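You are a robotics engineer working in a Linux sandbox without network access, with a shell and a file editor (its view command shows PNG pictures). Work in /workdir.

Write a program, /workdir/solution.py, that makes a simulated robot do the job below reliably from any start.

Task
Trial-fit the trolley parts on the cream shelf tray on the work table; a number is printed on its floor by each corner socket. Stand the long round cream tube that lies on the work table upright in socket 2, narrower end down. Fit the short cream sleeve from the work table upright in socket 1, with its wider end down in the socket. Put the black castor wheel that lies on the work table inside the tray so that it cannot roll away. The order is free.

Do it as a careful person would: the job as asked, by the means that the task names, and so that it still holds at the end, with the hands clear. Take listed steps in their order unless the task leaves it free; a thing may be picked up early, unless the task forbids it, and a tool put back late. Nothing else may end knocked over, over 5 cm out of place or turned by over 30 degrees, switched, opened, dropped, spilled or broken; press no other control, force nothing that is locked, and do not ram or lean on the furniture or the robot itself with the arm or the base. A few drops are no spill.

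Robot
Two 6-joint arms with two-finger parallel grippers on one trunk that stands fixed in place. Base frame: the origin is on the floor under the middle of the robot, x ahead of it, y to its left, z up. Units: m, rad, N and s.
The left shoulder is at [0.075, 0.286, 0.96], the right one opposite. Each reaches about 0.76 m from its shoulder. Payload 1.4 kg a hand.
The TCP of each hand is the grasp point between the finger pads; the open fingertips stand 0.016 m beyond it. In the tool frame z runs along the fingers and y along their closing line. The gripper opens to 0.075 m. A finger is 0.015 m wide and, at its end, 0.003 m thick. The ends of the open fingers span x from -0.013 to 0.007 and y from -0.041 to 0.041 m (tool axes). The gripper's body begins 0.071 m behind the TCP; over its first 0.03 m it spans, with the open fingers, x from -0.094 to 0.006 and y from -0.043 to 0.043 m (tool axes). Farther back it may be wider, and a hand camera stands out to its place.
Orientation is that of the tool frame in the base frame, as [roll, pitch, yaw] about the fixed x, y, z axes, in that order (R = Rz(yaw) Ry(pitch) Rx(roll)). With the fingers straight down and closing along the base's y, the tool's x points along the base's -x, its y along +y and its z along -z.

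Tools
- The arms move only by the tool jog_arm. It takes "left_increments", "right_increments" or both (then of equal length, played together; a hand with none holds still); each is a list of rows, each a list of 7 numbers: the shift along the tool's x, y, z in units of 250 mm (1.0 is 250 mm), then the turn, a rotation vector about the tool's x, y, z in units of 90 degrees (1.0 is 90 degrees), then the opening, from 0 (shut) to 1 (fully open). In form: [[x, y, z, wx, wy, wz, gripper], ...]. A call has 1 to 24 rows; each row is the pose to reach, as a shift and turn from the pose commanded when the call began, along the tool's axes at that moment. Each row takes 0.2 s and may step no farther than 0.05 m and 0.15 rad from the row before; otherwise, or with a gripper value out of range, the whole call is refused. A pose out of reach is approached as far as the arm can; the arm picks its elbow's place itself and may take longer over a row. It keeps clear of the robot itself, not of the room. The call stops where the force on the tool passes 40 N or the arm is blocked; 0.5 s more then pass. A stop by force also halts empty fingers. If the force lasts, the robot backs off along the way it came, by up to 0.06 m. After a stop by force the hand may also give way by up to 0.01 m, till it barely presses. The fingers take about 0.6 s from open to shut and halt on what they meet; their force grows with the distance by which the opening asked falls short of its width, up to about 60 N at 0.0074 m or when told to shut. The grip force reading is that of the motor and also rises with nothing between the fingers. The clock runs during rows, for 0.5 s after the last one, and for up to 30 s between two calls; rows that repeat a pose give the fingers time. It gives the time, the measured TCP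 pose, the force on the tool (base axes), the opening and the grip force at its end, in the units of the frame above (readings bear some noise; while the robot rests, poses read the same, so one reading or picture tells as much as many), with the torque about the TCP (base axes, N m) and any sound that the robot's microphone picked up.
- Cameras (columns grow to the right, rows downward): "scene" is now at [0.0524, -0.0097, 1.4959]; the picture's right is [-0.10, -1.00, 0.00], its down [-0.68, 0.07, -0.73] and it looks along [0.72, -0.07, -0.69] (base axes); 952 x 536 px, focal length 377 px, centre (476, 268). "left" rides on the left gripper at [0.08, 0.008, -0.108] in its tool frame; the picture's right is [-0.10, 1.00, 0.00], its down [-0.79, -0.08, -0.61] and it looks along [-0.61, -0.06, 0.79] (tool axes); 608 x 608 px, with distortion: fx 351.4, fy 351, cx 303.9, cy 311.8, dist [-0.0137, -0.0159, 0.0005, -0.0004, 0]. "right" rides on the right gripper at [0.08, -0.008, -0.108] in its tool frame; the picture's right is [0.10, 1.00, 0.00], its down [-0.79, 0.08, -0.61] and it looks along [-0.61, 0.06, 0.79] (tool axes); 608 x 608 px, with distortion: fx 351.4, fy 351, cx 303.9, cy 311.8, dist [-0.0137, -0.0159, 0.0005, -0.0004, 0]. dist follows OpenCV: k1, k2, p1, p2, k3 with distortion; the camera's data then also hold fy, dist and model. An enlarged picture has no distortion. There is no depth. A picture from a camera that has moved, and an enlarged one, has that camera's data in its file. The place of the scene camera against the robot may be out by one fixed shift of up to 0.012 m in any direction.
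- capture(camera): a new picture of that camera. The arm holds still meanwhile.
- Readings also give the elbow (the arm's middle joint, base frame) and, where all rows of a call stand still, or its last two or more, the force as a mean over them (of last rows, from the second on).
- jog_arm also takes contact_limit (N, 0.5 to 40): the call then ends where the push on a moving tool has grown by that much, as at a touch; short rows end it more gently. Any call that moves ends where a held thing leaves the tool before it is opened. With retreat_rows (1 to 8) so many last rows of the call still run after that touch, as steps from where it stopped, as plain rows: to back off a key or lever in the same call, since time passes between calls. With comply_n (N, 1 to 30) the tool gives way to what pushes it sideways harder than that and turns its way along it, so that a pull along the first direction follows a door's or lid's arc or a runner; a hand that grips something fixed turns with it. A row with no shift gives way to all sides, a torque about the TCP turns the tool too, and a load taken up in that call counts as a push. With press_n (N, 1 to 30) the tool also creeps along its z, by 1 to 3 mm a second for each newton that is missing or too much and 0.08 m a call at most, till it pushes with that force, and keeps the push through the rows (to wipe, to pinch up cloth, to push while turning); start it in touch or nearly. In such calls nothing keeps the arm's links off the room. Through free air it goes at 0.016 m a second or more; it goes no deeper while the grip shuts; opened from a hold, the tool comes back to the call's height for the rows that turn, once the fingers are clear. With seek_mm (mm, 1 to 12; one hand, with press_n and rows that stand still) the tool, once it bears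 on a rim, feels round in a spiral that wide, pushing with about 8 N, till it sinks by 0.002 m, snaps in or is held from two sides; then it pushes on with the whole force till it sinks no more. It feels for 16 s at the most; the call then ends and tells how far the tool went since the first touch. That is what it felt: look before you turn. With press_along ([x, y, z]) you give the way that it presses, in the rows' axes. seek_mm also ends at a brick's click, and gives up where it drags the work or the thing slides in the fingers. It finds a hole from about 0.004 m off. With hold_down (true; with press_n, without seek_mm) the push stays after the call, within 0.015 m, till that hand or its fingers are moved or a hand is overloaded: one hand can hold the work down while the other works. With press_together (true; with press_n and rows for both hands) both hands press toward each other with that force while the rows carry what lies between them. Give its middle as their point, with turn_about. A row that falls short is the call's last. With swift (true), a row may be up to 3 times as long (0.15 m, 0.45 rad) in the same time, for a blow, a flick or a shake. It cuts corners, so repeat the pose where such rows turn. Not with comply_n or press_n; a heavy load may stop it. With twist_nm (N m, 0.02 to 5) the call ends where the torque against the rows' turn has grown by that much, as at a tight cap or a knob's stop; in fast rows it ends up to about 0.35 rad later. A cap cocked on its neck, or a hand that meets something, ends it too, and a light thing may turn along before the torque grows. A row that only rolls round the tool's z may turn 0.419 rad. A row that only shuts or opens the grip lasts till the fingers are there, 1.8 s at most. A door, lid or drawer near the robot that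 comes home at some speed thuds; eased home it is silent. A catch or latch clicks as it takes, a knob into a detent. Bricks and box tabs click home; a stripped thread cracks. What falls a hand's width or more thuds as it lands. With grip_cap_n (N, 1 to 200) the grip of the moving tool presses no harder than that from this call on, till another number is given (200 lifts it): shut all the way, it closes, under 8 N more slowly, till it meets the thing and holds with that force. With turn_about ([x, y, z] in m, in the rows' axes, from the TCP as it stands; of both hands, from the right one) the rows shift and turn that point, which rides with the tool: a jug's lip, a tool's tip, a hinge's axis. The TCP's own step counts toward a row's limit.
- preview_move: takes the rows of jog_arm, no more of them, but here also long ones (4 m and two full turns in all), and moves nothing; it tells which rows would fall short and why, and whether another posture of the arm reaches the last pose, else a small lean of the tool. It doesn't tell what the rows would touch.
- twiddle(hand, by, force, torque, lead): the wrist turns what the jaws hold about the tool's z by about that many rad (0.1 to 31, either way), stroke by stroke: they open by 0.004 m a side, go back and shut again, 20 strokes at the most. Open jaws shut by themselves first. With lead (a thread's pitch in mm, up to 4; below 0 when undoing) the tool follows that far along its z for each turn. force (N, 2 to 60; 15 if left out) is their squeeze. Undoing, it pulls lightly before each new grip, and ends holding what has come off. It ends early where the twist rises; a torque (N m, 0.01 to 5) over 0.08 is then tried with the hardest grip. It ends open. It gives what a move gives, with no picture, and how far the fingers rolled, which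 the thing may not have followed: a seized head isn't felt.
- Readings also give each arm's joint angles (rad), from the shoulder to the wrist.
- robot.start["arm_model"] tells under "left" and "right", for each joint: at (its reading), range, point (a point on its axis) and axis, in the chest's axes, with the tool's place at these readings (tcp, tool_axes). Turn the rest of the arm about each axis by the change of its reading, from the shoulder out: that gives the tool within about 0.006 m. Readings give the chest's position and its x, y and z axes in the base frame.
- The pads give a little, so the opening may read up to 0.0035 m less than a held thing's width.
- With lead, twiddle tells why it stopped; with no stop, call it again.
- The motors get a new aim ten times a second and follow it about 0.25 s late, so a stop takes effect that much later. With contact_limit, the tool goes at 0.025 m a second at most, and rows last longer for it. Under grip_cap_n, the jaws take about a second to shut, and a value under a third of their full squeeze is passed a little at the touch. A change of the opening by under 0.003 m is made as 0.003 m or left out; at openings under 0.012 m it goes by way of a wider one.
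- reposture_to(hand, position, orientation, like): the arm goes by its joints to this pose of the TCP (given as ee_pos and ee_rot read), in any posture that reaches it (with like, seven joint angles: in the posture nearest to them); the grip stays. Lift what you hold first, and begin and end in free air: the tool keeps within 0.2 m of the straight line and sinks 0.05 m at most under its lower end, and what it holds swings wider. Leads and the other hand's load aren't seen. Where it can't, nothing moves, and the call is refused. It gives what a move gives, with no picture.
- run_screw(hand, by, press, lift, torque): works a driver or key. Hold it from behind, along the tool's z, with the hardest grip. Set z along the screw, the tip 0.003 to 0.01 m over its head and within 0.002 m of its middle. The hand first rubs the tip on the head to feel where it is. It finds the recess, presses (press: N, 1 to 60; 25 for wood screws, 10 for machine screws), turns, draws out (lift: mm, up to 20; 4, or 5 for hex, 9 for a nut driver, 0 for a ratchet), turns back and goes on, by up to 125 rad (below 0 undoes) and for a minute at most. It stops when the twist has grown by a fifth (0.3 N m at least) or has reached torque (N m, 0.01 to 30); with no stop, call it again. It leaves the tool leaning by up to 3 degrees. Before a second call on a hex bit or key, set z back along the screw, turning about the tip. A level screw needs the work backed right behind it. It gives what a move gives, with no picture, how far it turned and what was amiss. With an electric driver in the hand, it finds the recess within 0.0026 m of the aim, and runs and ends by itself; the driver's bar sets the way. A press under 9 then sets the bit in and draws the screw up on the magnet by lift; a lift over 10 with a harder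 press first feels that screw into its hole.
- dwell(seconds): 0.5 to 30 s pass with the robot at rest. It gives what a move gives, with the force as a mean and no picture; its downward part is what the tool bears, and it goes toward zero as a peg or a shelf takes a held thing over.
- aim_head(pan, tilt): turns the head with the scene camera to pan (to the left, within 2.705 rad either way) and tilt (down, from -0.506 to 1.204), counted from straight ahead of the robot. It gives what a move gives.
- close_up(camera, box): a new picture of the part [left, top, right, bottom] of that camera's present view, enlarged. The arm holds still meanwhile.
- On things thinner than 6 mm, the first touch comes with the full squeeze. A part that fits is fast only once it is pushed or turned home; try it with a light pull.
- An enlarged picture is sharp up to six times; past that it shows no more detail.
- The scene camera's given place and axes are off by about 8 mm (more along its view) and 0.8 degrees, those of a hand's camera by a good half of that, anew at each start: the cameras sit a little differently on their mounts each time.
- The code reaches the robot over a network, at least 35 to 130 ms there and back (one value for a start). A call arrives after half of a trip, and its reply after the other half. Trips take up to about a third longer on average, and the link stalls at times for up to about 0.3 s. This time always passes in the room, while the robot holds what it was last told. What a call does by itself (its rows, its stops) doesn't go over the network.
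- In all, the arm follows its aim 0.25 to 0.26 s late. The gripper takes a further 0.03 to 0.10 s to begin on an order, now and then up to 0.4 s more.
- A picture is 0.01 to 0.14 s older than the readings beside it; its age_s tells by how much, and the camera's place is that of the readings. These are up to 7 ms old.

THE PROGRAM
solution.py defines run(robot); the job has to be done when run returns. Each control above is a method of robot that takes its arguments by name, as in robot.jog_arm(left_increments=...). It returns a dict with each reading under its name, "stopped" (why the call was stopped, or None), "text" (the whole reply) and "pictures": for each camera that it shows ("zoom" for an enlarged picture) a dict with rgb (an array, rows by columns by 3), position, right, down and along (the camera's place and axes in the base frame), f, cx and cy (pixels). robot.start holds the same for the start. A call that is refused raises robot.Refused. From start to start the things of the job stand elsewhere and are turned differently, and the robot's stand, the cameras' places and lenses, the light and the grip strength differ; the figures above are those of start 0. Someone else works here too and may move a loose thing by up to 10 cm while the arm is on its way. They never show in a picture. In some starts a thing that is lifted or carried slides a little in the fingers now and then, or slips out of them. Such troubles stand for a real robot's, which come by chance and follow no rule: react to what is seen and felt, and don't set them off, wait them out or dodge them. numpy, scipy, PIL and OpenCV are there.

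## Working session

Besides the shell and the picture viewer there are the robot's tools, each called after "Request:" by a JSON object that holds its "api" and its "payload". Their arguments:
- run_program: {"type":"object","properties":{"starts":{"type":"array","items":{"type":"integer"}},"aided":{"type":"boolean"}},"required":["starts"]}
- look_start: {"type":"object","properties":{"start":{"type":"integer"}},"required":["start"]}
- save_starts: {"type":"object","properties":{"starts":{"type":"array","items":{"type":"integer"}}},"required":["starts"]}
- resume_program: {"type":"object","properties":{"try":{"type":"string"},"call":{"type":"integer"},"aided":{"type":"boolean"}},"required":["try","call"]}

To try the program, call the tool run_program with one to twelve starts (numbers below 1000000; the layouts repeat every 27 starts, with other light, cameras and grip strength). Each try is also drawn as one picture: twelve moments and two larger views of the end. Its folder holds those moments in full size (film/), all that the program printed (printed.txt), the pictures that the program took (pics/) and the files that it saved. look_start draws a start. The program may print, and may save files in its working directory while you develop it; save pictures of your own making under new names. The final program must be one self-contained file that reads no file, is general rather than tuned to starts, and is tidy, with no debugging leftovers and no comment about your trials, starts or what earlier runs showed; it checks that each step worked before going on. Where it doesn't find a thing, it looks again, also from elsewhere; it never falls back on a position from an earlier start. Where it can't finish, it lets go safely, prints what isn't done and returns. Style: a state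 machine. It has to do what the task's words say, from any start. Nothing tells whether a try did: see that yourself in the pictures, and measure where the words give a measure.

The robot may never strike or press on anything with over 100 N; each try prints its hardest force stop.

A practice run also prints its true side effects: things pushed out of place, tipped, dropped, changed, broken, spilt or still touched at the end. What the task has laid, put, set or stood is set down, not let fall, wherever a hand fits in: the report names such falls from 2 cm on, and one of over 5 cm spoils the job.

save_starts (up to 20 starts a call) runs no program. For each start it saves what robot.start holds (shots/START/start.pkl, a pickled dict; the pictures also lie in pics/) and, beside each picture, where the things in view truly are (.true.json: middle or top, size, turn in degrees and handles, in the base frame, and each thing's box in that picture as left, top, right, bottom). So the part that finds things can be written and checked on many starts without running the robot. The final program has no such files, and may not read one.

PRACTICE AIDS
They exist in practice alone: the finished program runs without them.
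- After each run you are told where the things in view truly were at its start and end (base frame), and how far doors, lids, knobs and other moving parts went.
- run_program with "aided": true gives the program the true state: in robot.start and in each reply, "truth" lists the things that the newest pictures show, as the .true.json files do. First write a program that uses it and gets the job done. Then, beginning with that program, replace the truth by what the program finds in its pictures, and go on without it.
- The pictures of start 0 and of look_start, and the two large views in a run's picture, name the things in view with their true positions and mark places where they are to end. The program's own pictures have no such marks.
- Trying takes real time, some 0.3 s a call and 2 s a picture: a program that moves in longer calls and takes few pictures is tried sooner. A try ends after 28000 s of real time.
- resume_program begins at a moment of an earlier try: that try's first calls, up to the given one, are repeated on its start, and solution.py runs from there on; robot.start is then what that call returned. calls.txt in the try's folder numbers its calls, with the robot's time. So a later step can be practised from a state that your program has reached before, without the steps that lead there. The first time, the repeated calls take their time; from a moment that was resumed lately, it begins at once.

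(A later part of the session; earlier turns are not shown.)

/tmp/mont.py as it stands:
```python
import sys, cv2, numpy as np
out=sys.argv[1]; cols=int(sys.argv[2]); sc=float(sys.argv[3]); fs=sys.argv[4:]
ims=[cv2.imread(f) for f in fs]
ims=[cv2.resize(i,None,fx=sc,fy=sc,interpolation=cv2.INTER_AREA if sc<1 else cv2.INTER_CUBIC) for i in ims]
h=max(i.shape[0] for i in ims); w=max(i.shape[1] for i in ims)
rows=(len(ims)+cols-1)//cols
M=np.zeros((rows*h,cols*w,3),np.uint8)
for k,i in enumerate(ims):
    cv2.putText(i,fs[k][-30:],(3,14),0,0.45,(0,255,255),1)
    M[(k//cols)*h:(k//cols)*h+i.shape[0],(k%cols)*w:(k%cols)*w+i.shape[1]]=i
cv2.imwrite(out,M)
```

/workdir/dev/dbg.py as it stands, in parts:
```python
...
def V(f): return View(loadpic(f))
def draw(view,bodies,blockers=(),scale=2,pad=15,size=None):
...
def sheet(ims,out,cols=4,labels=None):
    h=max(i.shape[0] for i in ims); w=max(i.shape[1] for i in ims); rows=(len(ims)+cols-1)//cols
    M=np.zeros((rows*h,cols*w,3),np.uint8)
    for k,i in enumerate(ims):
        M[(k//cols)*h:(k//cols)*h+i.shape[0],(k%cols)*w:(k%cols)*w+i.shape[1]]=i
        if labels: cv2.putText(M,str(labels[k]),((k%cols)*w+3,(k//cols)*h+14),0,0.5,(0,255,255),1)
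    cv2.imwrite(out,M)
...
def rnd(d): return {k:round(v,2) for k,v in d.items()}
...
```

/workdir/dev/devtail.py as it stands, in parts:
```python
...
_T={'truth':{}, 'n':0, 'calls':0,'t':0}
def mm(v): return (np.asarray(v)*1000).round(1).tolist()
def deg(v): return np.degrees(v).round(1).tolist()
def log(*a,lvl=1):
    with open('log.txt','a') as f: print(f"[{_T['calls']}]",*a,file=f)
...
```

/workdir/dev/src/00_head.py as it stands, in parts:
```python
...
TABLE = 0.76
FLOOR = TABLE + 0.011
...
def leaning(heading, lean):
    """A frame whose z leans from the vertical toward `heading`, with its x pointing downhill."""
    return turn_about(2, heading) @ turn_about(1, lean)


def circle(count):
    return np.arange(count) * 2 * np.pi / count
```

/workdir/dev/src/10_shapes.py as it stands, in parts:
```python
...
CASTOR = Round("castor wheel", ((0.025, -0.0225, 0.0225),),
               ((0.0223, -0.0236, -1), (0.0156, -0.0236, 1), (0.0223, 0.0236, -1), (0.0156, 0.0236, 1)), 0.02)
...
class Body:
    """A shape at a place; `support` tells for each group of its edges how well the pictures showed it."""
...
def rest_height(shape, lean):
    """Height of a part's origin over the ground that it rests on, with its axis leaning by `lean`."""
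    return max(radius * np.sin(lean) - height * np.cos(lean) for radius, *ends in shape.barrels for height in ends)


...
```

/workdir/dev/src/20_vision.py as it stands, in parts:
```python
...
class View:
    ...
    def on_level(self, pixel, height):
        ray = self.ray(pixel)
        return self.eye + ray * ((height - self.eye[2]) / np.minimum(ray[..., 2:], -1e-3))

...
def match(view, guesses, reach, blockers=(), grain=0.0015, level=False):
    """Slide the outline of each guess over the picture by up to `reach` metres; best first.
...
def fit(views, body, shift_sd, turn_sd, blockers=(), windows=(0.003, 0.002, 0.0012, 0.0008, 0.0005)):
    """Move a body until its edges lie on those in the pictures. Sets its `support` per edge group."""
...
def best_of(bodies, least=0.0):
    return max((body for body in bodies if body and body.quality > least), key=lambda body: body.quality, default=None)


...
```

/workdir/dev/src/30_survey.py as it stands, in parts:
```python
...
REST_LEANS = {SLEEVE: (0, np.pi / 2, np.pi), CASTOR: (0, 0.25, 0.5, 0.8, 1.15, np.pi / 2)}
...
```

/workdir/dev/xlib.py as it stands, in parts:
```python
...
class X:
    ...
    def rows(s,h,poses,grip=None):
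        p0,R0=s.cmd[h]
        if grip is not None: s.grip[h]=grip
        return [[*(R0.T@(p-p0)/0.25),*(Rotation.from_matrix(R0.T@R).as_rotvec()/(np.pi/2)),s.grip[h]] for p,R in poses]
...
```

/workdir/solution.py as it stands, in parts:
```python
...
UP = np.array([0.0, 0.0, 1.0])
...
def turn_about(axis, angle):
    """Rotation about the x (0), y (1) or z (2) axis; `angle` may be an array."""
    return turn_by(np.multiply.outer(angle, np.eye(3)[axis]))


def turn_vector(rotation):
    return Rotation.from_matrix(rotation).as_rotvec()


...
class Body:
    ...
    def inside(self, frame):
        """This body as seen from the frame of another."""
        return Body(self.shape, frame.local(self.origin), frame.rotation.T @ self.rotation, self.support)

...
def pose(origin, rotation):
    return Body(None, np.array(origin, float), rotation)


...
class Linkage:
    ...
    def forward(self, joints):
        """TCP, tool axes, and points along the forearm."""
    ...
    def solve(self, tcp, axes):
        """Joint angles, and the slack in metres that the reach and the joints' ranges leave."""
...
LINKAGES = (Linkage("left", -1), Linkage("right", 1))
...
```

```bash
cd /workdir && cat > dev/x7.py <<'EOF'
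def _run(robot):
    r=robot.start
    def tool(r):
        return pose(r['right_ee_pos'],Rotation.from_euler('xyz',r['right_ee_rot']).as_matrix())
    def show(tag,r):
        robot.capture(camera='right')
        T=_T['truth']
        print(tag,mm(r['right_ee_pos']),r['right_contact_force'],r.get('stopped') or '',[(T[k].get('centre'),T[k].get('tilt')) for k in T if k in('short sleeve',)],T.get('shelf tray socket number 1',{}).get('top'))
    show('start',r)
    R0=tool(r).rotation; z0=tool(r).origin[2]
    def go(es):
        t=tool(r); w=turn_vector(t.rotation.T@R0)*2/np.pi
        return robot.jog_arm(right_increments=[[*(t.rotation.T@e/.25).tolist(),*w.tolist(),0] for e in es])
    for a in (0,45,90,135,180,225,270,315,None,None):
        d=np.zeros(3) if a is None else turn_about(2,np.radians(a-9))[:,0]
        r=go([k*(z0+0.011-tool(r).origin[2])*UP for k in (.5,1,1)])
        r=go([0.004*d]+[0.004*d-k*(tool(r).origin[2]-z0+0.013)*UP for k in (.15,.3,.45,.6,.75,.9,1,1)])
        show(a,r)
EOF
cd dev && cat src/*.py devtail.py x7.py > ../solution.py
```

```text
(no output)
```

Request:
{"api": "resume_program", "payload": {"try": "008_start12", "call": 169, "aided": true}}

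```text
start 12: the program ran to its end; ended at 256 s after 31 calls; force stops 0; side effects: sleeve is still touched; picture: runs/012_start12/film.png
truly, at the start (base frame, m): trolley post middle [0.452, -0.271, 0.777], turned -124.0 degrees; shelf tray socket number 2 top [0.76, -0.104, 0.785], turned -9.0 degrees; castor middle [0.296, -0.285, 0.768], turned 140.0 degrees; shelf tray top [0.635, 0.168, 0.771], turned -9.0 degrees; short sleeve middle [0.258, 0.384, 0.787], turned -43.0 degrees; shelf tray socket number 1 top [0.434, -0.054, 0.785], turned -9.0 degrees; castor wheel middle [0.273, -0.302, 0.799], turned to 57.9 degrees (shut 0.0, open 360.0); castor wheel middle [0.263, -0.309, 0.778], turned to 58.6 degrees (shut 0.0, open 360.0); castor swivel middle [0.274, -0.3, 0.784], turned to -8.3 degrees (shut 0.0, open 360.0); shelf tray middle [0.635, 0.168, 0.783], turned -9.0 degrees
truly, at the end (base frame, m): trolley post middle [0.452, -0.271, 0.777], turned -124.0 degrees; shelf tray socket number 2 top [0.764, -0.097, 0.785], turned -9.0 degrees; shelf tray top [0.64, 0.175, 0.771], turned -9.0 degrees; short sleeve middle [0.438, -0.046, 0.816], turned -116.0 degrees; shelf tray socket number 1 top [0.438, -0.046, 0.785], turned -9.0 degrees; castor wheel middle [0.576, 0.04, 0.797], turned to 37.4 degrees (shut 0.0, open 360.0); castor wheel middle [0.596, 0.026, 0.797], turned to 58.7 degrees (shut 0.0, open 360.0); castor swivel middle [0.591, 0.041, 0.793], turned to -8.8 degrees (shut 0.0, open 360.0); shelf tray middle [0.64, 0.175, 0.783], turned -9.0 degrees
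truly, parts that move: castor wheel turns from 0 (shut) to 360 (open) degrees: 57.9 at the start, 57.9 to 58.6 on the way, 58.6 at the end; castor swivel turns from 0 (shut) to 360 (open) degrees: -8.3 at the start, -8.8 to -8.3 on the way, -8.8 at the end; castor wheel turns from 0 (shut) to 360 (open) degrees: 37.4 at the start, 37.4 to 58.7 on the way, 58.7 at the end; castor wheel turns from 0 (shut) to 360 (open) degrees: 37.4 at the start, 37.4 to 58.7 on the way, 58.7 at the end; castor wheel turns from 0 (shut) to 360 (open) degrees: 37.4 at the start, 37.4 to 58.7 on the way, 58.7 at the end; castor wheel turns from 0 (shut) to 360 (open) degrees: 37.4 at the start, 37.4 to 58.7 on the way, 58.7 at the end; castor wheel turns from 0 (shut) to 360 (open) degrees: 37.4 at the start, 37.4 to 58.7 on the way, 58.7 at the end; castor wheel turns from 0 (shut) to 360 (open) degrees: 37.4 at the start, 37.4 to 58.7 on the way, 58.7 at the end
start [431.5, -52.0, 825.6] [0.7, 0.1, 2.2]  [([0.434, -0.053, 0.816], 1)] [0.433, -0.054, 0.785]
0 [434.8, -52.1, 824.7] [-3.2, -1.0, 4.3]  [([0.436, -0.052, 0.815], 0)] [0.435, -0.052, 0.785]
45 [437.0, -49.7, 824.3] [-2.2, -1.0, 4.7]  [([0.439, -0.051, 0.815], 0)] [0.439, -0.051, 0.785]
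90 [439.4, -46.9, 824.3] [-0.7, -1.3, 4.5]  [([0.442, -0.049, 0.815], 1)] [0.441, -0.049, 0.785]
135 [439.6, -45.2, 824.7] [0.1, -1.2, 4.5]  [([0.442, -0.047, 0.815], 1)] [0.443, -0.048, 0.785]
180 [438.2, -44.3, 825.1] [0.7, -1.5, 4.3]  [([0.441, -0.047, 0.816], 0)] [0.442, -0.047, 0.785]
225 [436.2, -44.4, 824.9] [-0.6, -0.7, 5.7]  [([0.439, -0.046, 0.816], 0)] [0.44, -0.047, 0.785]
270 [435.6, -44.6, 824.8] [-0.1, -1.3, 6.2]  [([0.438, -0.046, 0.816], 0)] [0.439, -0.046, 0.785]
315 [435.9, -46.9, 824.7] [-0.8, -1.0, 5.8]  [([0.437, -0.046, 0.816], 1)] [0.437, -0.046, 0.785]
None [436.5, -45.9, 824.4] [-0.8, -0.7, 5.9]  [([0.438, -0.046, 0.815], 0)] [0.438, -0.046, 0.785]
None [435.9, -45.5, 824.4] [-3.2, -2.5, 5.5]  [([0.438, -0.046, 0.816], 1)] [0.438, -0.046, 0.785]
```

```bash
cd /workdir && cat > dev/x7.py <<'EOF'
import pickle
def _run(robot):
    L=LINKAGES[1]; r=robot.start; data=[]
    def tool(r): return pose(r['right_ee_pos'],Rotation.from_euler('xyz',r['right_ee_rot']).as_matrix())
    def Q(t): return L.solve(t.origin,t.rotation)[0]
    def jac(q):
        p,R,_=L.forward(q); P,RR,_=L.forward(q+1e-5*np.eye(6))
        return np.hstack([(P-p)/1e-5,Rotation.from_matrix(RR@R.T).as_rotvec()/1e-5])
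    def go(qs,grip=0):
        nonlocal r
        t=tool(r); rows=[]
        for q in qs:
            s=pose(*L.forward(q)[:2]).inside(t); rows.append([*(s.origin/.25).tolist(),*(turn_vector(s.rotation)*2/np.pi).tolist(),grip])
        r=robot.jog_arm(right_increments=rows)
        q=Q(tool(r)); w=np.r_[r['right_contact_force'],r['right_ft_torque']]
        log('err',mm(qs[-1]-q),'tau',(-jac(q)@w).round(2).tolist(),'F',w.tolist())
        data.append((qs[-1],q,w))
    def show(tag):
        robot.capture(camera='right'); T=_T['truth']
        d=tool(r); print(tag,mm(d.origin-t0.origin),deg(turn_vector(d.rotation@t0.rotation.T)),r['right_contact_force'],r.get('stopped') or '',[(T[k].get('centre'),T[k].get('tilt')) for k in T if k==NAME],[l for l in r.get('text','').split('\n') if not l.startswith(('left','right','chest','head','t:'))])
    t0=tool(r); q0=Q(t0); K=np.array([80,80,80,40,10,10.])
    show('start')
    for F in (4,8,12,16,20,25):
        qa=Q(tool(r)); qb=q0+jac(q0)@np.array([0,0,-F,0,0,0])/K
        go([qa+k*(qb-qa) for k in (.2,.4,.6,.8,1,1,1)]); show(F)
    pickle.dump(data,open('data.pkl','wb'))
NAME='trolley post'
EOF
cd dev && cat src/*.py devtail.py x7.py > ../solution.py
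```

```text
(no output)
```

Request:
{"api": "resume_program", "payload": {"try": "008_start12", "call": 266, "aided": true}}

```text
start 12: the program ran to its end; ended at 318 s after 12 calls; force stops 0; side effects: post is still touched; picture: runs/013_start12/film.png
truly, at the start (base frame, m): trolley post middle [0.452, -0.271, 0.777], turned -124.0 degrees; shelf tray socket number 2 top [0.76, -0.104, 0.785], turned -9.0 degrees; castor middle [0.296, -0.285, 0.768], turned 140.0 degrees; shelf tray top [0.635, 0.168, 0.771], turned -9.0 degrees; short sleeve middle [0.258, 0.384, 0.787], turned -43.0 degrees; shelf tray socket number 1 top [0.434, -0.054, 0.785], turned -9.0 degrees; castor wheel middle [0.273, -0.302, 0.799], turned to 57.9 degrees (shut 0.0, open 360.0); castor wheel middle [0.263, -0.309, 0.778], turned to 58.6 degrees (shut 0.0, open 360.0); castor swivel middle [0.274, -0.3, 0.784], turned to -8.3 degrees (shut 0.0, open 360.0); shelf tray middle [0.635, 0.168, 0.783], turned -9.0 degrees
truly, at the end (base frame, m): trolley post middle [0.765, -0.102, 0.955], turned 6.0 degrees; shelf tray socket number 2 top [0.765, -0.102, 0.785], turned -8.0 degrees; shelf tray top [0.638, 0.169, 0.771], turned -8.0 degrees; short sleeve middle [0.439, -0.054, 0.815], turned -114.0 degrees; shelf tray socket number 1 top [0.439, -0.054, 0.785], turned -8.0 degrees; castor wheel middle [0.595, 0.02, 0.797], turned to 58.7 degrees (shut 0.0, open 360.0); castor swivel middle [0.59, 0.034, 0.793], turned to -8.8 degrees (shut 0.0, open 360.0); castor wheel middle [0.575, 0.033, 0.797], turned to 37.4 degrees (shut 0.0, open 360.0); shelf tray middle [0.638, 0.169, 0.783], turned -8.0 degrees; rubber mallet middle [0.91,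 -0.45, 0.789], turned -2.0 degrees
truly, parts that move: castor wheel turns from 0 (shut) to 360 (open) degrees: 57.9 at the start, 57.9 to 58.6 on the way, 58.6 at the end; castor swivel turns from 0 (shut) to 360 (open) degrees: -8.3 at the start, -8.8 to -8.3 on the way, -8.8 at the end; castor wheel turns from 0 (shut) to 360 (open) degrees: 58.7 at the start, 37.4 to 58.7 on the way, 37.4 at the end; castor wheel turns from 0 (shut) to 360 (open) degrees: 58.7 at the start, 37.4 to 58.7 on the way, 37.4 at the end; castor wheel turns from 0 (shut) to 360 (open) degrees: 58.7 at the start, 37.4 to 58.7 on the way, 37.4 at the end
start [0.0, 0.0, 0.0] [0.0, 0.0, 0.0] [-1.8, -0.4, 2.2]  [([0.761, -0.103, 0.96], 0)] []
4 [2.7, 0.8, -2.2] [0.3, -1.3, -0.2] [-6.7, -2.0, 5.7]  [([0.761, -0.103, 0.96], 2)] []
8 [3.8, 1.0, -1.9] [0.9, -2.9, -0.0] [1.1, -0.5, 1.4] stopped in row 7 (right hand): the arm was blocked; the commanded pose is now the measured one [([0.764, -0.102, 0.958], 1)] ['stops so far: 1', 'stopped in row 7 (right hand): the arm was blocked; the commanded pose is now the measured one']
12 [3.8, 1.4, -2.1] [0.9, -2.9, -0.2] [-0.3, 0.0, 1.2] stopped in row 7 (right hand): the arm was blocked; the commanded pose is now the measured one [([0.764, -0.102, 0.958], 1)] ['stops so far: 2', 'stopped in row 7 (right hand): the arm was blocked; the commanded pose is now the measured one']
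16 [4.3, 1.3, -4.7] [1.5, -4.8, -0.2] [-9.9, -2.9, 0.9] stopped in row 7 (right hand): the arm was blocked; the commanded pose is now the measured one [([0.766, -0.101, 0.956], 0)] ['stops so far: 3', 'stopped in row 7 (right hand): the arm was blocked; the commanded pose is now the measured one']
20 [3.7, 1.1, -6.2] [1.7, -5.5, -0.4] [-15.3, -4.2, 1.7] stopped in row 7 (right hand): the arm was blocked; the commanded pose is now the measured one [([0.765, -0.102, 0.955], 0)] ['stops so far: 4', 'stopped in row 7 (right hand): the arm was blocked; the commanded pose is now the measured one']
Traceback (most recent call last):
  File "solution.py", line 1505, in run
    try: _run(_R(robot))
         ~~~~^^^^^^^^^^^
  File "solution.py", line 1531, in _run
    go([qa+k*(qb-qa) for k in (.2,.4,.6,.8,1,1,1)]); show(F)
    ~~^^^^^^^^^^^^^^^^^^^^^^^^^^^^^^^^^^^^^^^^^^^^^
  File "solution.py", line 1520, in go
    r=robot.jog_arm(right_increments=rows)
  File "solution.py", line 1498, in g
    r=f(**k); _T['calls']+=1
Refused: row 1 steps farther than a row can; nothing moved
```

```bash
cd /workdir && cat runs/013_start12/log.txt
```

```text
[2] err [-0.8, 20.8, 23.1, 57.9, -1.0, -3.4] tau [0.09, 3.04, 1.07, 0.23, 0.08, 0.01] F [-6.7, -2.0, 5.7, -0.1, 0.15, 0.0]
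[4] TEXT t: 309.7
left_ee_pos: [0.0052, 0.5311, 1.0189]
left_ee_rot: [-3.136, 0.093, -1.337]
left_contact_force: [-0.1, -0.5, 0.2]
left_mean force: [0.11, -0.19, -0.17]
left_ft_torque: [0.02, 0.0, 0.02]
left_width: 0.0588
left_gripper_force: 0.1
left_joint angles: [-1.806, -0.038, 0.0, 1.698, 1.389, 1.566, -0.002]
left_elbow: [0.0582, 0.3091, 1.2237]
right_ee_pos: [0.7618, -0.104, 0.8426]
right_ee_rot: [2.808, 1.267, 3.133]
right_contact_force: [1.1, -0.5, 1.4]
right_mean force: [0.18, 0.99, 10.02]
right_ft_torque: [-0.15, 0.38, 0.0]
right_width: 0.034
right_gripper_force: 60.0
right_joint angles: [0.2
[4] err [0.4, 57.0, 17.9, 135.6, 5.5, -7.2] tau [0.57, 0.7, 0.41, 0.0, -0.15, 0.04] F [1.1, -0.5, 1.4, -0.15, 0.38, 0.0]
[6] TEXT t: 312.4
left_ee_pos: [0.0052, 0.5312, 1.0189]
left_ee_rot: [-3.136, 0.093, -1.337]
left_contact_force: [0.4, -0.3, 0.5]
left_mean force: [0.41, 0.41, 0.09]
left_ft_torque: [0.02, -0.01, 0.0]
left_width: 0.0588
left_gripper_force: 0.1
left_joint angles: [-1.806, -0.038, 0.0, 1.698, 1.389, 1.566, -0.002]
left_elbow: [0.058, 0.31, 1.2241]
right_ee_pos: [0.7618, -0.1036, 0.8424]
right_ee_rot: [2.808, 1.267, 3.131]
right_contact_force: [-0.3, 0.0, 1.2]
right_mean force: [-1.21, 0.18, 10.3]
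right_ft_torque: [-0.14, 0.39, -0.05]
right_width: 0.034
right_gripper_force: 59.7
right_joint angles: [0.248
[6] err [-0.8, 91.4, 41.3, 156.8, 4.8, -9.9] tau [-0.01, 0.4, 0.08, -0.18, -0.04, -0.02] F [-0.3, 0.0, 1.2, -0.14, 0.39, -0.05]
[8] TEXT t: 315.0
left_ee_pos: [0.0052, 0.5312, 1.0189]
left_ee_rot: [-3.136, 0.093, -1.337]
left_contact_force: [0.5, 0.0, 0.0]
left_mean force: [0.07, 0.23, -0.33]
left_ft_torque: [0.01, 0.0, -0.06]
left_width: 0.0588
left_gripper_force: 0.1
left_joint angles: [-1.806, -0.038, 0.0, 1.698, 1.389, 1.566, -0.002]
left_elbow: [0.058, 0.31, 1.2241]
right_ee_pos: [0.7623, -0.1037, 0.8398]
right_ee_rot: [2.77, 1.3, 3.093]
right_contact_force: [-9.9, -2.9, 0.9]
right_mean force: [-2.43, -0.08, 13.74]
right_ft_torque: [0.07, -0.24, -0.05]
right_width: 0.0337
right_gripper_force: 59.9
right_joint angles: [0.25
[8] err [-0.6, 123.5, 27.3, 252.6, 6.2, -13.2] tau [0.14, -0.35, -1.35, -0.61, 0.07, -0.02] F [-9.9, -2.9, 0.9, 0.07, -0.24, -0.05]
[10] TEXT t: 317.6
left_ee_pos: [0.0052, 0.5312, 1.0189]
left_ee_rot: [-3.136, 0.093, -1.337]
left_contact_force: [0.4, -1.0, -0.2]
left_mean force: [-0.03, 0.01, 0.13]
left_ft_torque: [0.01, 0.01, 0.02]
left_width: 0.0588
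left_gripper_force: 0.1
left_joint angles: [-1.806, -0.038, 0.0, 1.698, 1.389, 1.566, -0.002]
left_elbow: [0.058, 0.31, 1.2241]
right_ee_pos: [0.7617, -0.1039, 0.8383]
right_ee_rot: [2.754, 1.312, 3.075]
right_contact_force: [-15.3, -4.2, 1.7]
right_mean force: [-4.0, -0.96, 15.51]
right_ft_torque: [0.28, -0.74, 0.04]
right_width: 0.0337
right_gripper_force: 60.1
right_joint angles: [
[10] err [-1.2, 159.9, 28.9, 306.3, 5.7, -16.0] tau [-0.09, 0.06, -1.55, -0.41, 0.28, -0.05] F [-15.3, -4.2, 1.7, 0.28, -0.74, 0.04]
```

```bash
cd /workdir
python - <<'EOF'
s=open('/workdir/dev/x7.py').read()
a=s.index("    for F in"); b=s.index("    pickle.dump")
s=s[:a]+'''    rng=np.random.default_rng(0)
    for i in range(16):
        qa=Q(tool(r)); qb=qa+jac(q0)@np.array([0,0,-rng.uniform(1.5,5),0,0,0])/np.array([80,80,80,10,10,10.])+rng.normal(0,1,6)*[.01,.008,.012,.02,.03,.04]
        go([qa+k*(qb-qa) for k in (.33,.66,1,1,1)]+[qb]*(6 if i%2 else 0)); log(r.get('stopped'),r.get('right_mean force'))
    show('end')
'''+s[b:].replace('trolley post','short sleeve')
open('/workdir/dev/x7.py','w').write(s)
EOF
cd dev && cat src/*.py devtail.py x7.py > ../solution.py
```

```text
(no output)
```

Request:
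{"api": "resume_program", "payload": {"try": "008_start12", "call": 169, "aided": true}}

```text
start 12: the program ran to its end; ended at 257 s after 18 calls; force stops 0; side effects: tray middle is still touched; sleeve is still touched; picture: runs/014_start12/film.png
truly, at the start (base frame, m): trolley post middle [0.452, -0.271, 0.777], turned -124.0 degrees; shelf tray socket number 2 top [0.76, -0.104, 0.785], turned -9.0 degrees; castor middle [0.296, -0.285, 0.768], turned 140.0 degrees; shelf tray top [0.635, 0.168, 0.771], turned -9.0 degrees; short sleeve middle [0.258, 0.384, 0.787], turned -43.0 degrees; shelf tray socket number 1 top [0.434, -0.054, 0.785], turned -9.0 degrees; castor wheel middle [0.273, -0.302, 0.799], turned to 57.9 degrees (shut 0.0, open 360.0); castor wheel middle [0.263, -0.309, 0.778], turned to 58.6 degrees (shut 0.0, open 360.0); castor swivel middle [0.274, -0.3, 0.784], turned to -8.3 degrees (shut 0.0, open 360.0); shelf tray middle [0.635, 0.168, 0.783], turned -9.0 degrees
truly, at the end (base frame, m): trolley post middle [0.452, -0.271, 0.777], turned -124.0 degrees; shelf tray socket number 2 top [0.761, -0.104, 0.785], turned -9.0 degrees; shelf tray top [0.635, 0.167, 0.771], turned -9.0 degrees; short sleeve middle [0.434, -0.055, 0.811], turned -117.0 degrees; shelf tray socket number 1 top [0.434, -0.055, 0.785], turned -9.0 degrees; castor wheel middle [0.571, 0.032, 0.797], turned to 37.4 degrees (shut 0.0, open 360.0); castor wheel middle [0.591, 0.018, 0.797], turned to 58.6 degrees (shut 0.0, open 360.0); castor swivel middle [0.586, 0.033, 0.793], turned to -8.7 degrees (shut 0.0, open 360.0); shelf tray middle [0.635, 0.167, 0.782], turned -9.0 degrees
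truly, parts that move: castor wheel turns from 0 (shut) to 360 (open) degrees: 57.9 at the start, 57.9 to 58.6 on the way, 58.6 at the end; castor swivel turns from 0 (shut) to 360 (open) degrees: -8.3 at the start, -8.8 to -8.3 on the way, -8.7 at the end; castor wheel turns from 0 (shut) to 360 (open) degrees: 37.4 at the start, 37.4 to 58.7 on the way, 58.6 at the end; castor wheel turns from 0 (shut) to 360 (open) degrees: 37.3 at the start, 37.3 to 58.6 on the way, 58.6 at the end; castor wheel turns from 0 (shut) to 360 (open) degrees: 37.3 at the start, 37.3 to 58.6 on the way, 58.6 at the end; castor wheel turns from 0 (shut) to 360 (open) degrees: 37.3 at the start, 37.3 to 58.6 on the way, 58.6 at the end; castor wheel turns from 0 (shut) to 360 (open) degrees: 37.3 at the start, 37.3 to 58.6 on the way, 58.6 at the end; castor wheel turns from 0 (shut) to 360 (open) degrees: 37.4 at the start, 37.4 to 58.6 on the way, 58.6 at the end
start [0.0, 0.0, 0.0] [0.0, 0.0, 0.0] [0.7, 0.1, 2.2]  [([0.434, -0.053, 0.816], 1)] []
end [1.3, -4.2, -5.9] [0.9, -1.1, -1.5] [-2.7, 0.8, 4.5]  [([0.434, -0.055, 0.811], 0)] ['stops so far: 4']
```

```bash
cd /workdir && grep -a '^\[' runs/014_start12/log.txt | cut -c1-200
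```

```text
[2] err [-0.2, 22.5, 12.7, 43.1, -4.1, 12.7] tau [0.07, 2.72, 1.36, 0.36, -0.15, 0.16] F [-1.8, -1.4, 7.5, -0.29, 0.01, 0.01]
[2] None [-1.62, -1.18, 7.19]
[3] err [-0.6, 10.8, 7.6, 53.5, -44.0, 8.9] tau [-0.24, 3.28, 1.69, 0.57, -0.22, 0.15] F [-2.7, -0.8, 8.6, -0.39, -0.24, -0.13]
[3] None [-2.63, -1.3, 7.96]
[4] err [-3.1, 13.8, 11.3, 61.2, 36.4, -2.4] tau [-0.52, 4.67, 3.17, 1.3, 0.06, 0.09] F [-1.6, 0.4, 11.2, -0.21, -0.22, -0.02]
[4] None [-1.13, -0.09, 10.45]
[5] err [-0.7, 11.5, 10.8, 34.1, -2.7, -17.8] tau [0.22, 5.03, 4.08, 1.7, -0.19, -0.05] F [1.2, 0.7, 11.7, -0.23, -0.02, -0.19]
[5] None [1.3, 2.34, 11.08]
[6] TEXT t: 229.9
[6] err [1.2, 15.6, 5.7, 80.9, 16.2, 7.2] tau [-0.23, 0.12, -0.21, 0.14, 0.17, -0.08] F [-1.6, -0.4, -0.4, 0.37, -0.37, -0.01]
[6] stopped in row 5 (right hand): the arm was blocked; the commanded pose is now the measured one [2.74, 2.71, 12.43]
[7] err [-4.5, 12.4, 18.3, 59.9, -32.5, 54.1] tau [-0.25, 1.02, 1.61, 0.84, -0.23, 0.43] F [2.4, 1.9, 1.3, -0.41, -0.31, 0.13]
[7] None [3.13, 2.25, 1.45]
[8] err [-1.5, 20.4, 11.3, 66.1, 23.8, 30.2] tau [-0.23, 2.61, 2.88, 1.45, -0.37, 0.82] F [2.9, 1.5, 4.7, -0.6, -0.57, 0.38]
[8] None [2.52, 0.98, 4.33]
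[9] TEXT t: 237.7
[9] err [1.1, 16.7, 17.7, 90.5, -39.9, 13.8] tau [-0.68, 0.32, 0.29, 0.39, 0.25, -0.04] F [-1.0, 1.1, -0.3, 0.25, -0.41, 0.02]
[9] stopped in row 11 (right hand): the arm was blocked; the commanded pose is now the measured one [4.59, 2.11, 6.14]
[10] err [1.8, 6.3, 4.7, 21.6, -30.9, 59.7] tau [0.42, 0.45, 0.6, 0.46, -0.61, 0.7] F [1.3, -0.8, 0.1, -0.43, -0.65, 0.2]
[10] None [1.43, -0.08, 0.02]
[11] err [2.5, 15.3, 31.2, 71.6, 20.1, -76.5] tau [0.47, 2.15, 3.13, 1.53, -0.29, -0.11] F [5.0, 2.6, 3.4, -0.1, 0.02, -0.2]
[11] None [4.91, 2.4, 4.05]
[12] TEXT t: 244.2
[12] err [6.8, 31.3, 4.0, 95.1, -39.7, -26.6] tau [0.35, -0.09, 0.07, 0.26, -0.14, 0.01] F [0.5, -0.5, -1.2, 0.22, -0.33, -0.04]
[12] stopped in row 5 (right hand): the arm was blocked; the commanded pose is now the measured one [3.71, -0.38, 7.37]
[13] err [1.6, 29.9, 17.2, 22.6, -2.5, -29.3] tau [0.17, 2.39, 0.74, 0.17, 0.03, -0.35] F [-3.3, -1.9, 6.8, 0.17, 0.07, -0.28]
[13] None [-3.97, -1.91, 6.26]
[14] err [2.7, 24.5, 16.7, 62.3, 39.0, -10.8] tau [0.01, 4.46, 3.19, 1.25, 0.2, -0.46] F [-0.5, 0.3, 11.1, 0.16, 0.35, -0.24]
[14] None [-0.02, 0.35, 11.61]
[15] err [-1.5, 18.3, 15.6, 79.8, 3.9, -18.3] tau [0.21, 4.91, 4.27, 1.89, 0.18, -0.54] F [1.9, 1.4, 11.0, 0.32, 0.29, -0.27]
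[15] None [2.2, 2.74, 11.48]
[16] TEXT t: 253.5
[16] err [-10.8, 24.3, 7.0, 87.8, -19.9, 30.9] tau [-0.34, 1.07, 0.3, 0.19, 0.16, -0.08] F [-2.1, -0.4, 2.7, 0.14, -0.15, -0.02]
[16] stopped in row 5 (right hand): the arm was blocked (hand on something outside); the commanded pose is now the measured one [2.23, 4.81, 14.47]
[17] err [-5.0, 26.2, 13.5, 32.4, -13.0, 2.2] tau [-0.75, 1.79, 0.85, 0.38, 0.08, -0.1] F [-2.7, 0.8, 4.5, -0.11, -0.23, -0.21]
[17] None [-3.11, -0.55, 4.28]
```

```bash
cd /workdir
ls runs/013_start12/pics runs/011_start12/pics | grep png | tr '\n' ' '; python - <<'EOF'
import cv2,numpy as np,glob
fs=sorted(glob.glob('/workdir/runs/013_start12/pics/*right.png'))
ims=[cv2.resize(cv2.imread(f)[130:400,210:440],None,fx=2,fy=2,interpolation=cv2.INTER_CUBIC) for f in (fs[-6],fs[-4],fs[-2],fs[-1])]
cv2.imwrite('/tmp/a.png',np.hstack(ims))
EOF
```

```text
198_right.png 199_scene.png 201_right.png 202_scene.png 204_right.png 205_scene.png 207_right.png 208_scene.png 210_right.png 211_scene.png 213_right.png 214_scene.png 216_right.png 217_scene.png 219_right.png 220_scene.png 222_right.png 223_scene.png 302_right.png 304_right.png 306_right.png 308_right.png 310_right.png 312_right.png 
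```

View /tmp/a.png

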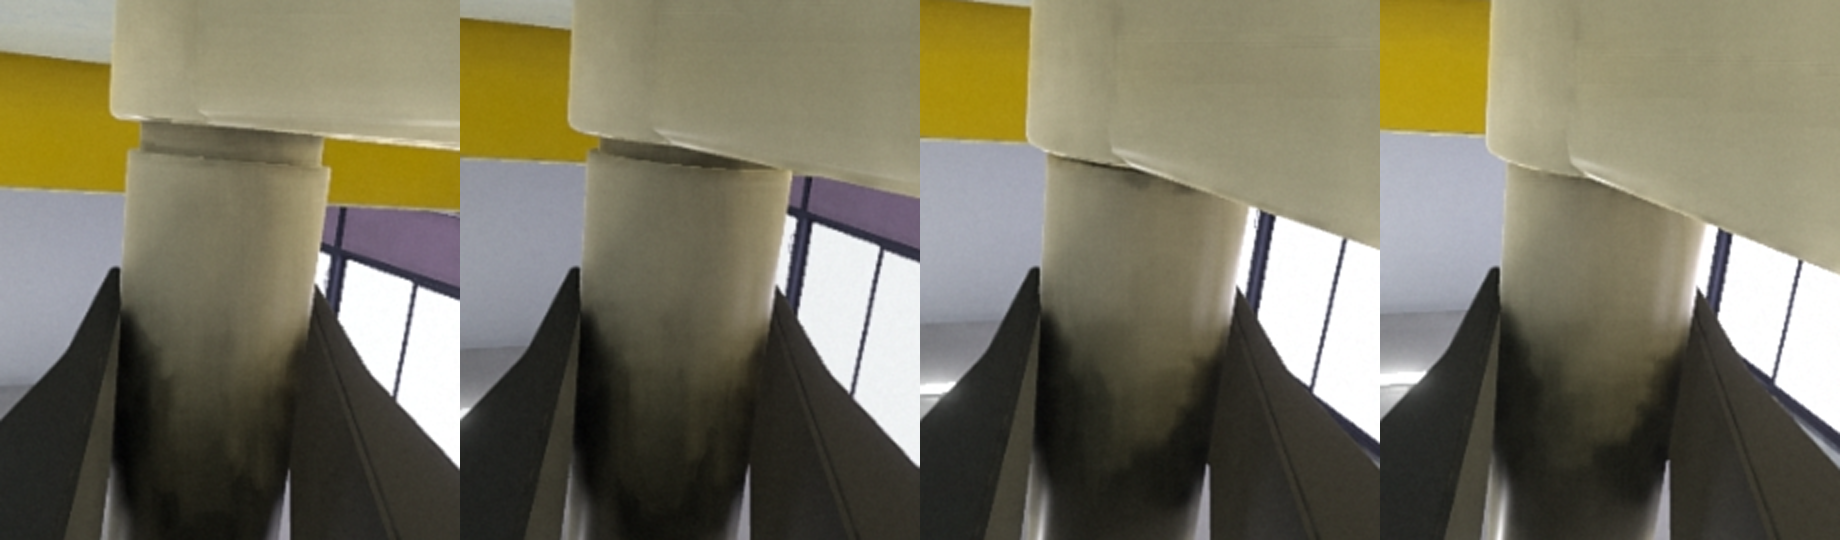

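```bash
cd /workdir
python /tmp/mont.py /tmp/a.png 5 0.38 runs/008_start12/pics/{126_scene,131_zoom,132_zoom,133_zoom,134_zoom,135_zoom,118_right,108_right}.png $(ls runs/008_start22/pics/*zoom.png | sed -n '5,6p')
```

```text
(no output)
```

View /tmp/a.png

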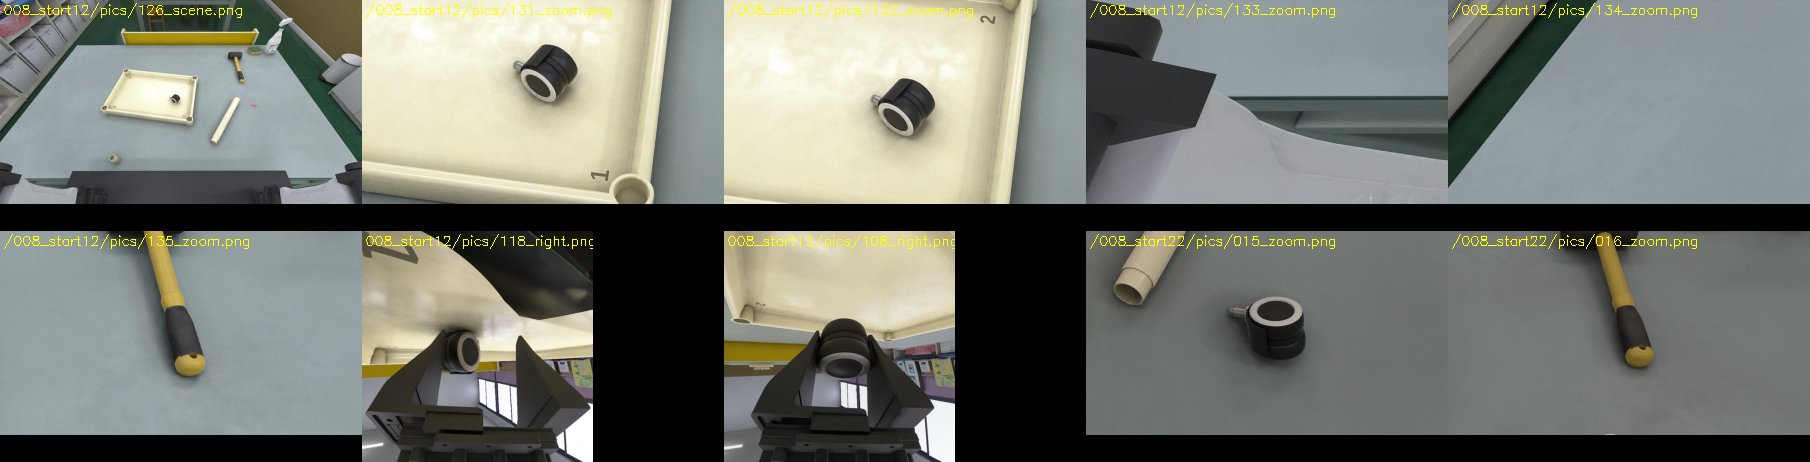

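```bash
cd /workdir/dev && cp -r src src_v1 && cat > t5.py <<'EOF'
from dbg import *
def guesses(shape,middle,ground):
    g=[Body(shape, np.append(middle, ground + rest_height(shape, lean)), leaning(turn, lean)) for lean in REST_LEANS[shape] for turn in circle(1 + int(24 * np.sin(lean)))]
    return g
ims=[];lab=[]
for f,gr in (('008_start12/pics/132_zoom',FLOOR),('008_start12/pics/131_zoom',FLOOR),('008_start22/pics/015_zoom',TABLE),('008_start12/pics/133_zoom',TABLE),('008_start12/pics/134_zoom',TABLE),('008_start12/pics/135_zoom',TABLE)):
    v=V(f); mid=v.on_level(v.size/2,TABLE+.02)[:2]
    ms=match(v,guesses(CASTOR,mid,gr),0.035,level=True)[:8]
    fs=[fit([v],b,(0.01,0.01,0.003),0.1) for b in ms]
    print(f,[(round(np.degrees(m.lean)),round(np.degrees(b.lean)),round(b.quality,2)) for m,b in zip(ms,fs)])
    b=best_of(fs); print(rnd(b.support),b.origin); ims.append(draw(v,[b],size=300)); lab.append(round(b.quality,2))
sheet(ims,'/tmp/a.png',6,lab)
EOF
python t5.py
```

```text
008_start12/pics/132_zoom [(90, 90, 0.4), (90, 90, 0.38), (29, 32, 0.32), (29, 29, 0.39), (29, 25, 0.27), (66, 66, 0.31), (29, 31, 0.32), (66, 63, 0.32)]
{2: 0.55, 3: 0.34, 4: 0.15, 5: 0.57} [0.5898 0.0316 0.7939]
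008_start12/pics/131_zoom [(90, 90, 0.39), (90, 90, 0.39), (14, 17, 0.32), (29, 25, 0.3), (46, 51, 0.26), (29, 30, 0.34), (29, 28, 0.32), (66, 67, 0.29)]
{2: 0.54, 3: 0.3, 4: 0.19, 5: 0.53} [0.5898 0.0316 0.7939]
008_start22/pics/015_zoom [(29, 30, 0.47), (14, 21, 0.33), (29, 30, 0.35), (29, 26, 0.3), (29, 31, 0.25), (29, 28, 0.34), (66, 66, 0.22), (29, 27, 0.37)]
{2: 0.57, 3: 0.66, 4: 0.64, 5: 0.01} [ 0.4167 -0.3427  0.7905]
008_start12/pics/133_zoom [(46, 44, 0.4), (46, 45, 0.36), (66, 69, 0.35), (46, 45, 0.18), (90, 92, 0.31), (66, 64, 0.3), (46, 48, 0.18), (14, 13, 0.29)]
{2: 0.05, 3: 0.13, 4: 1.0, 5: 0.41} [0.1479 0.6657 0.7935]
008_start12/pics/134_zoom [(66, 68, 0.27), (46, 53, 0.27), (66, 67, 0.22), (66, 61, 0.27), (66, 75, 0.28), (90, 93, 0.22), (90, 90, 0.23), (66, 62, 0.27)]
{2: 0.05, 3: 0.04, 4: 0.04, 5: 0.98} [0.4183 0.8778 0.792 ]
008_start12/pics/135_zoom [(90, 90, 0.26), (46, 46, 0.39), (66, 67, 0.4), (90, 88, 0.37), (90, 93, 0.29), (66, 64, 0.31), (29, 32, 0.28), (66, 59, 0.39)]
{2: 0.15, 3: 0.37, 4: 0.96, 5: 0.11} [ 0.7903 -0.4228  0.7918]
```

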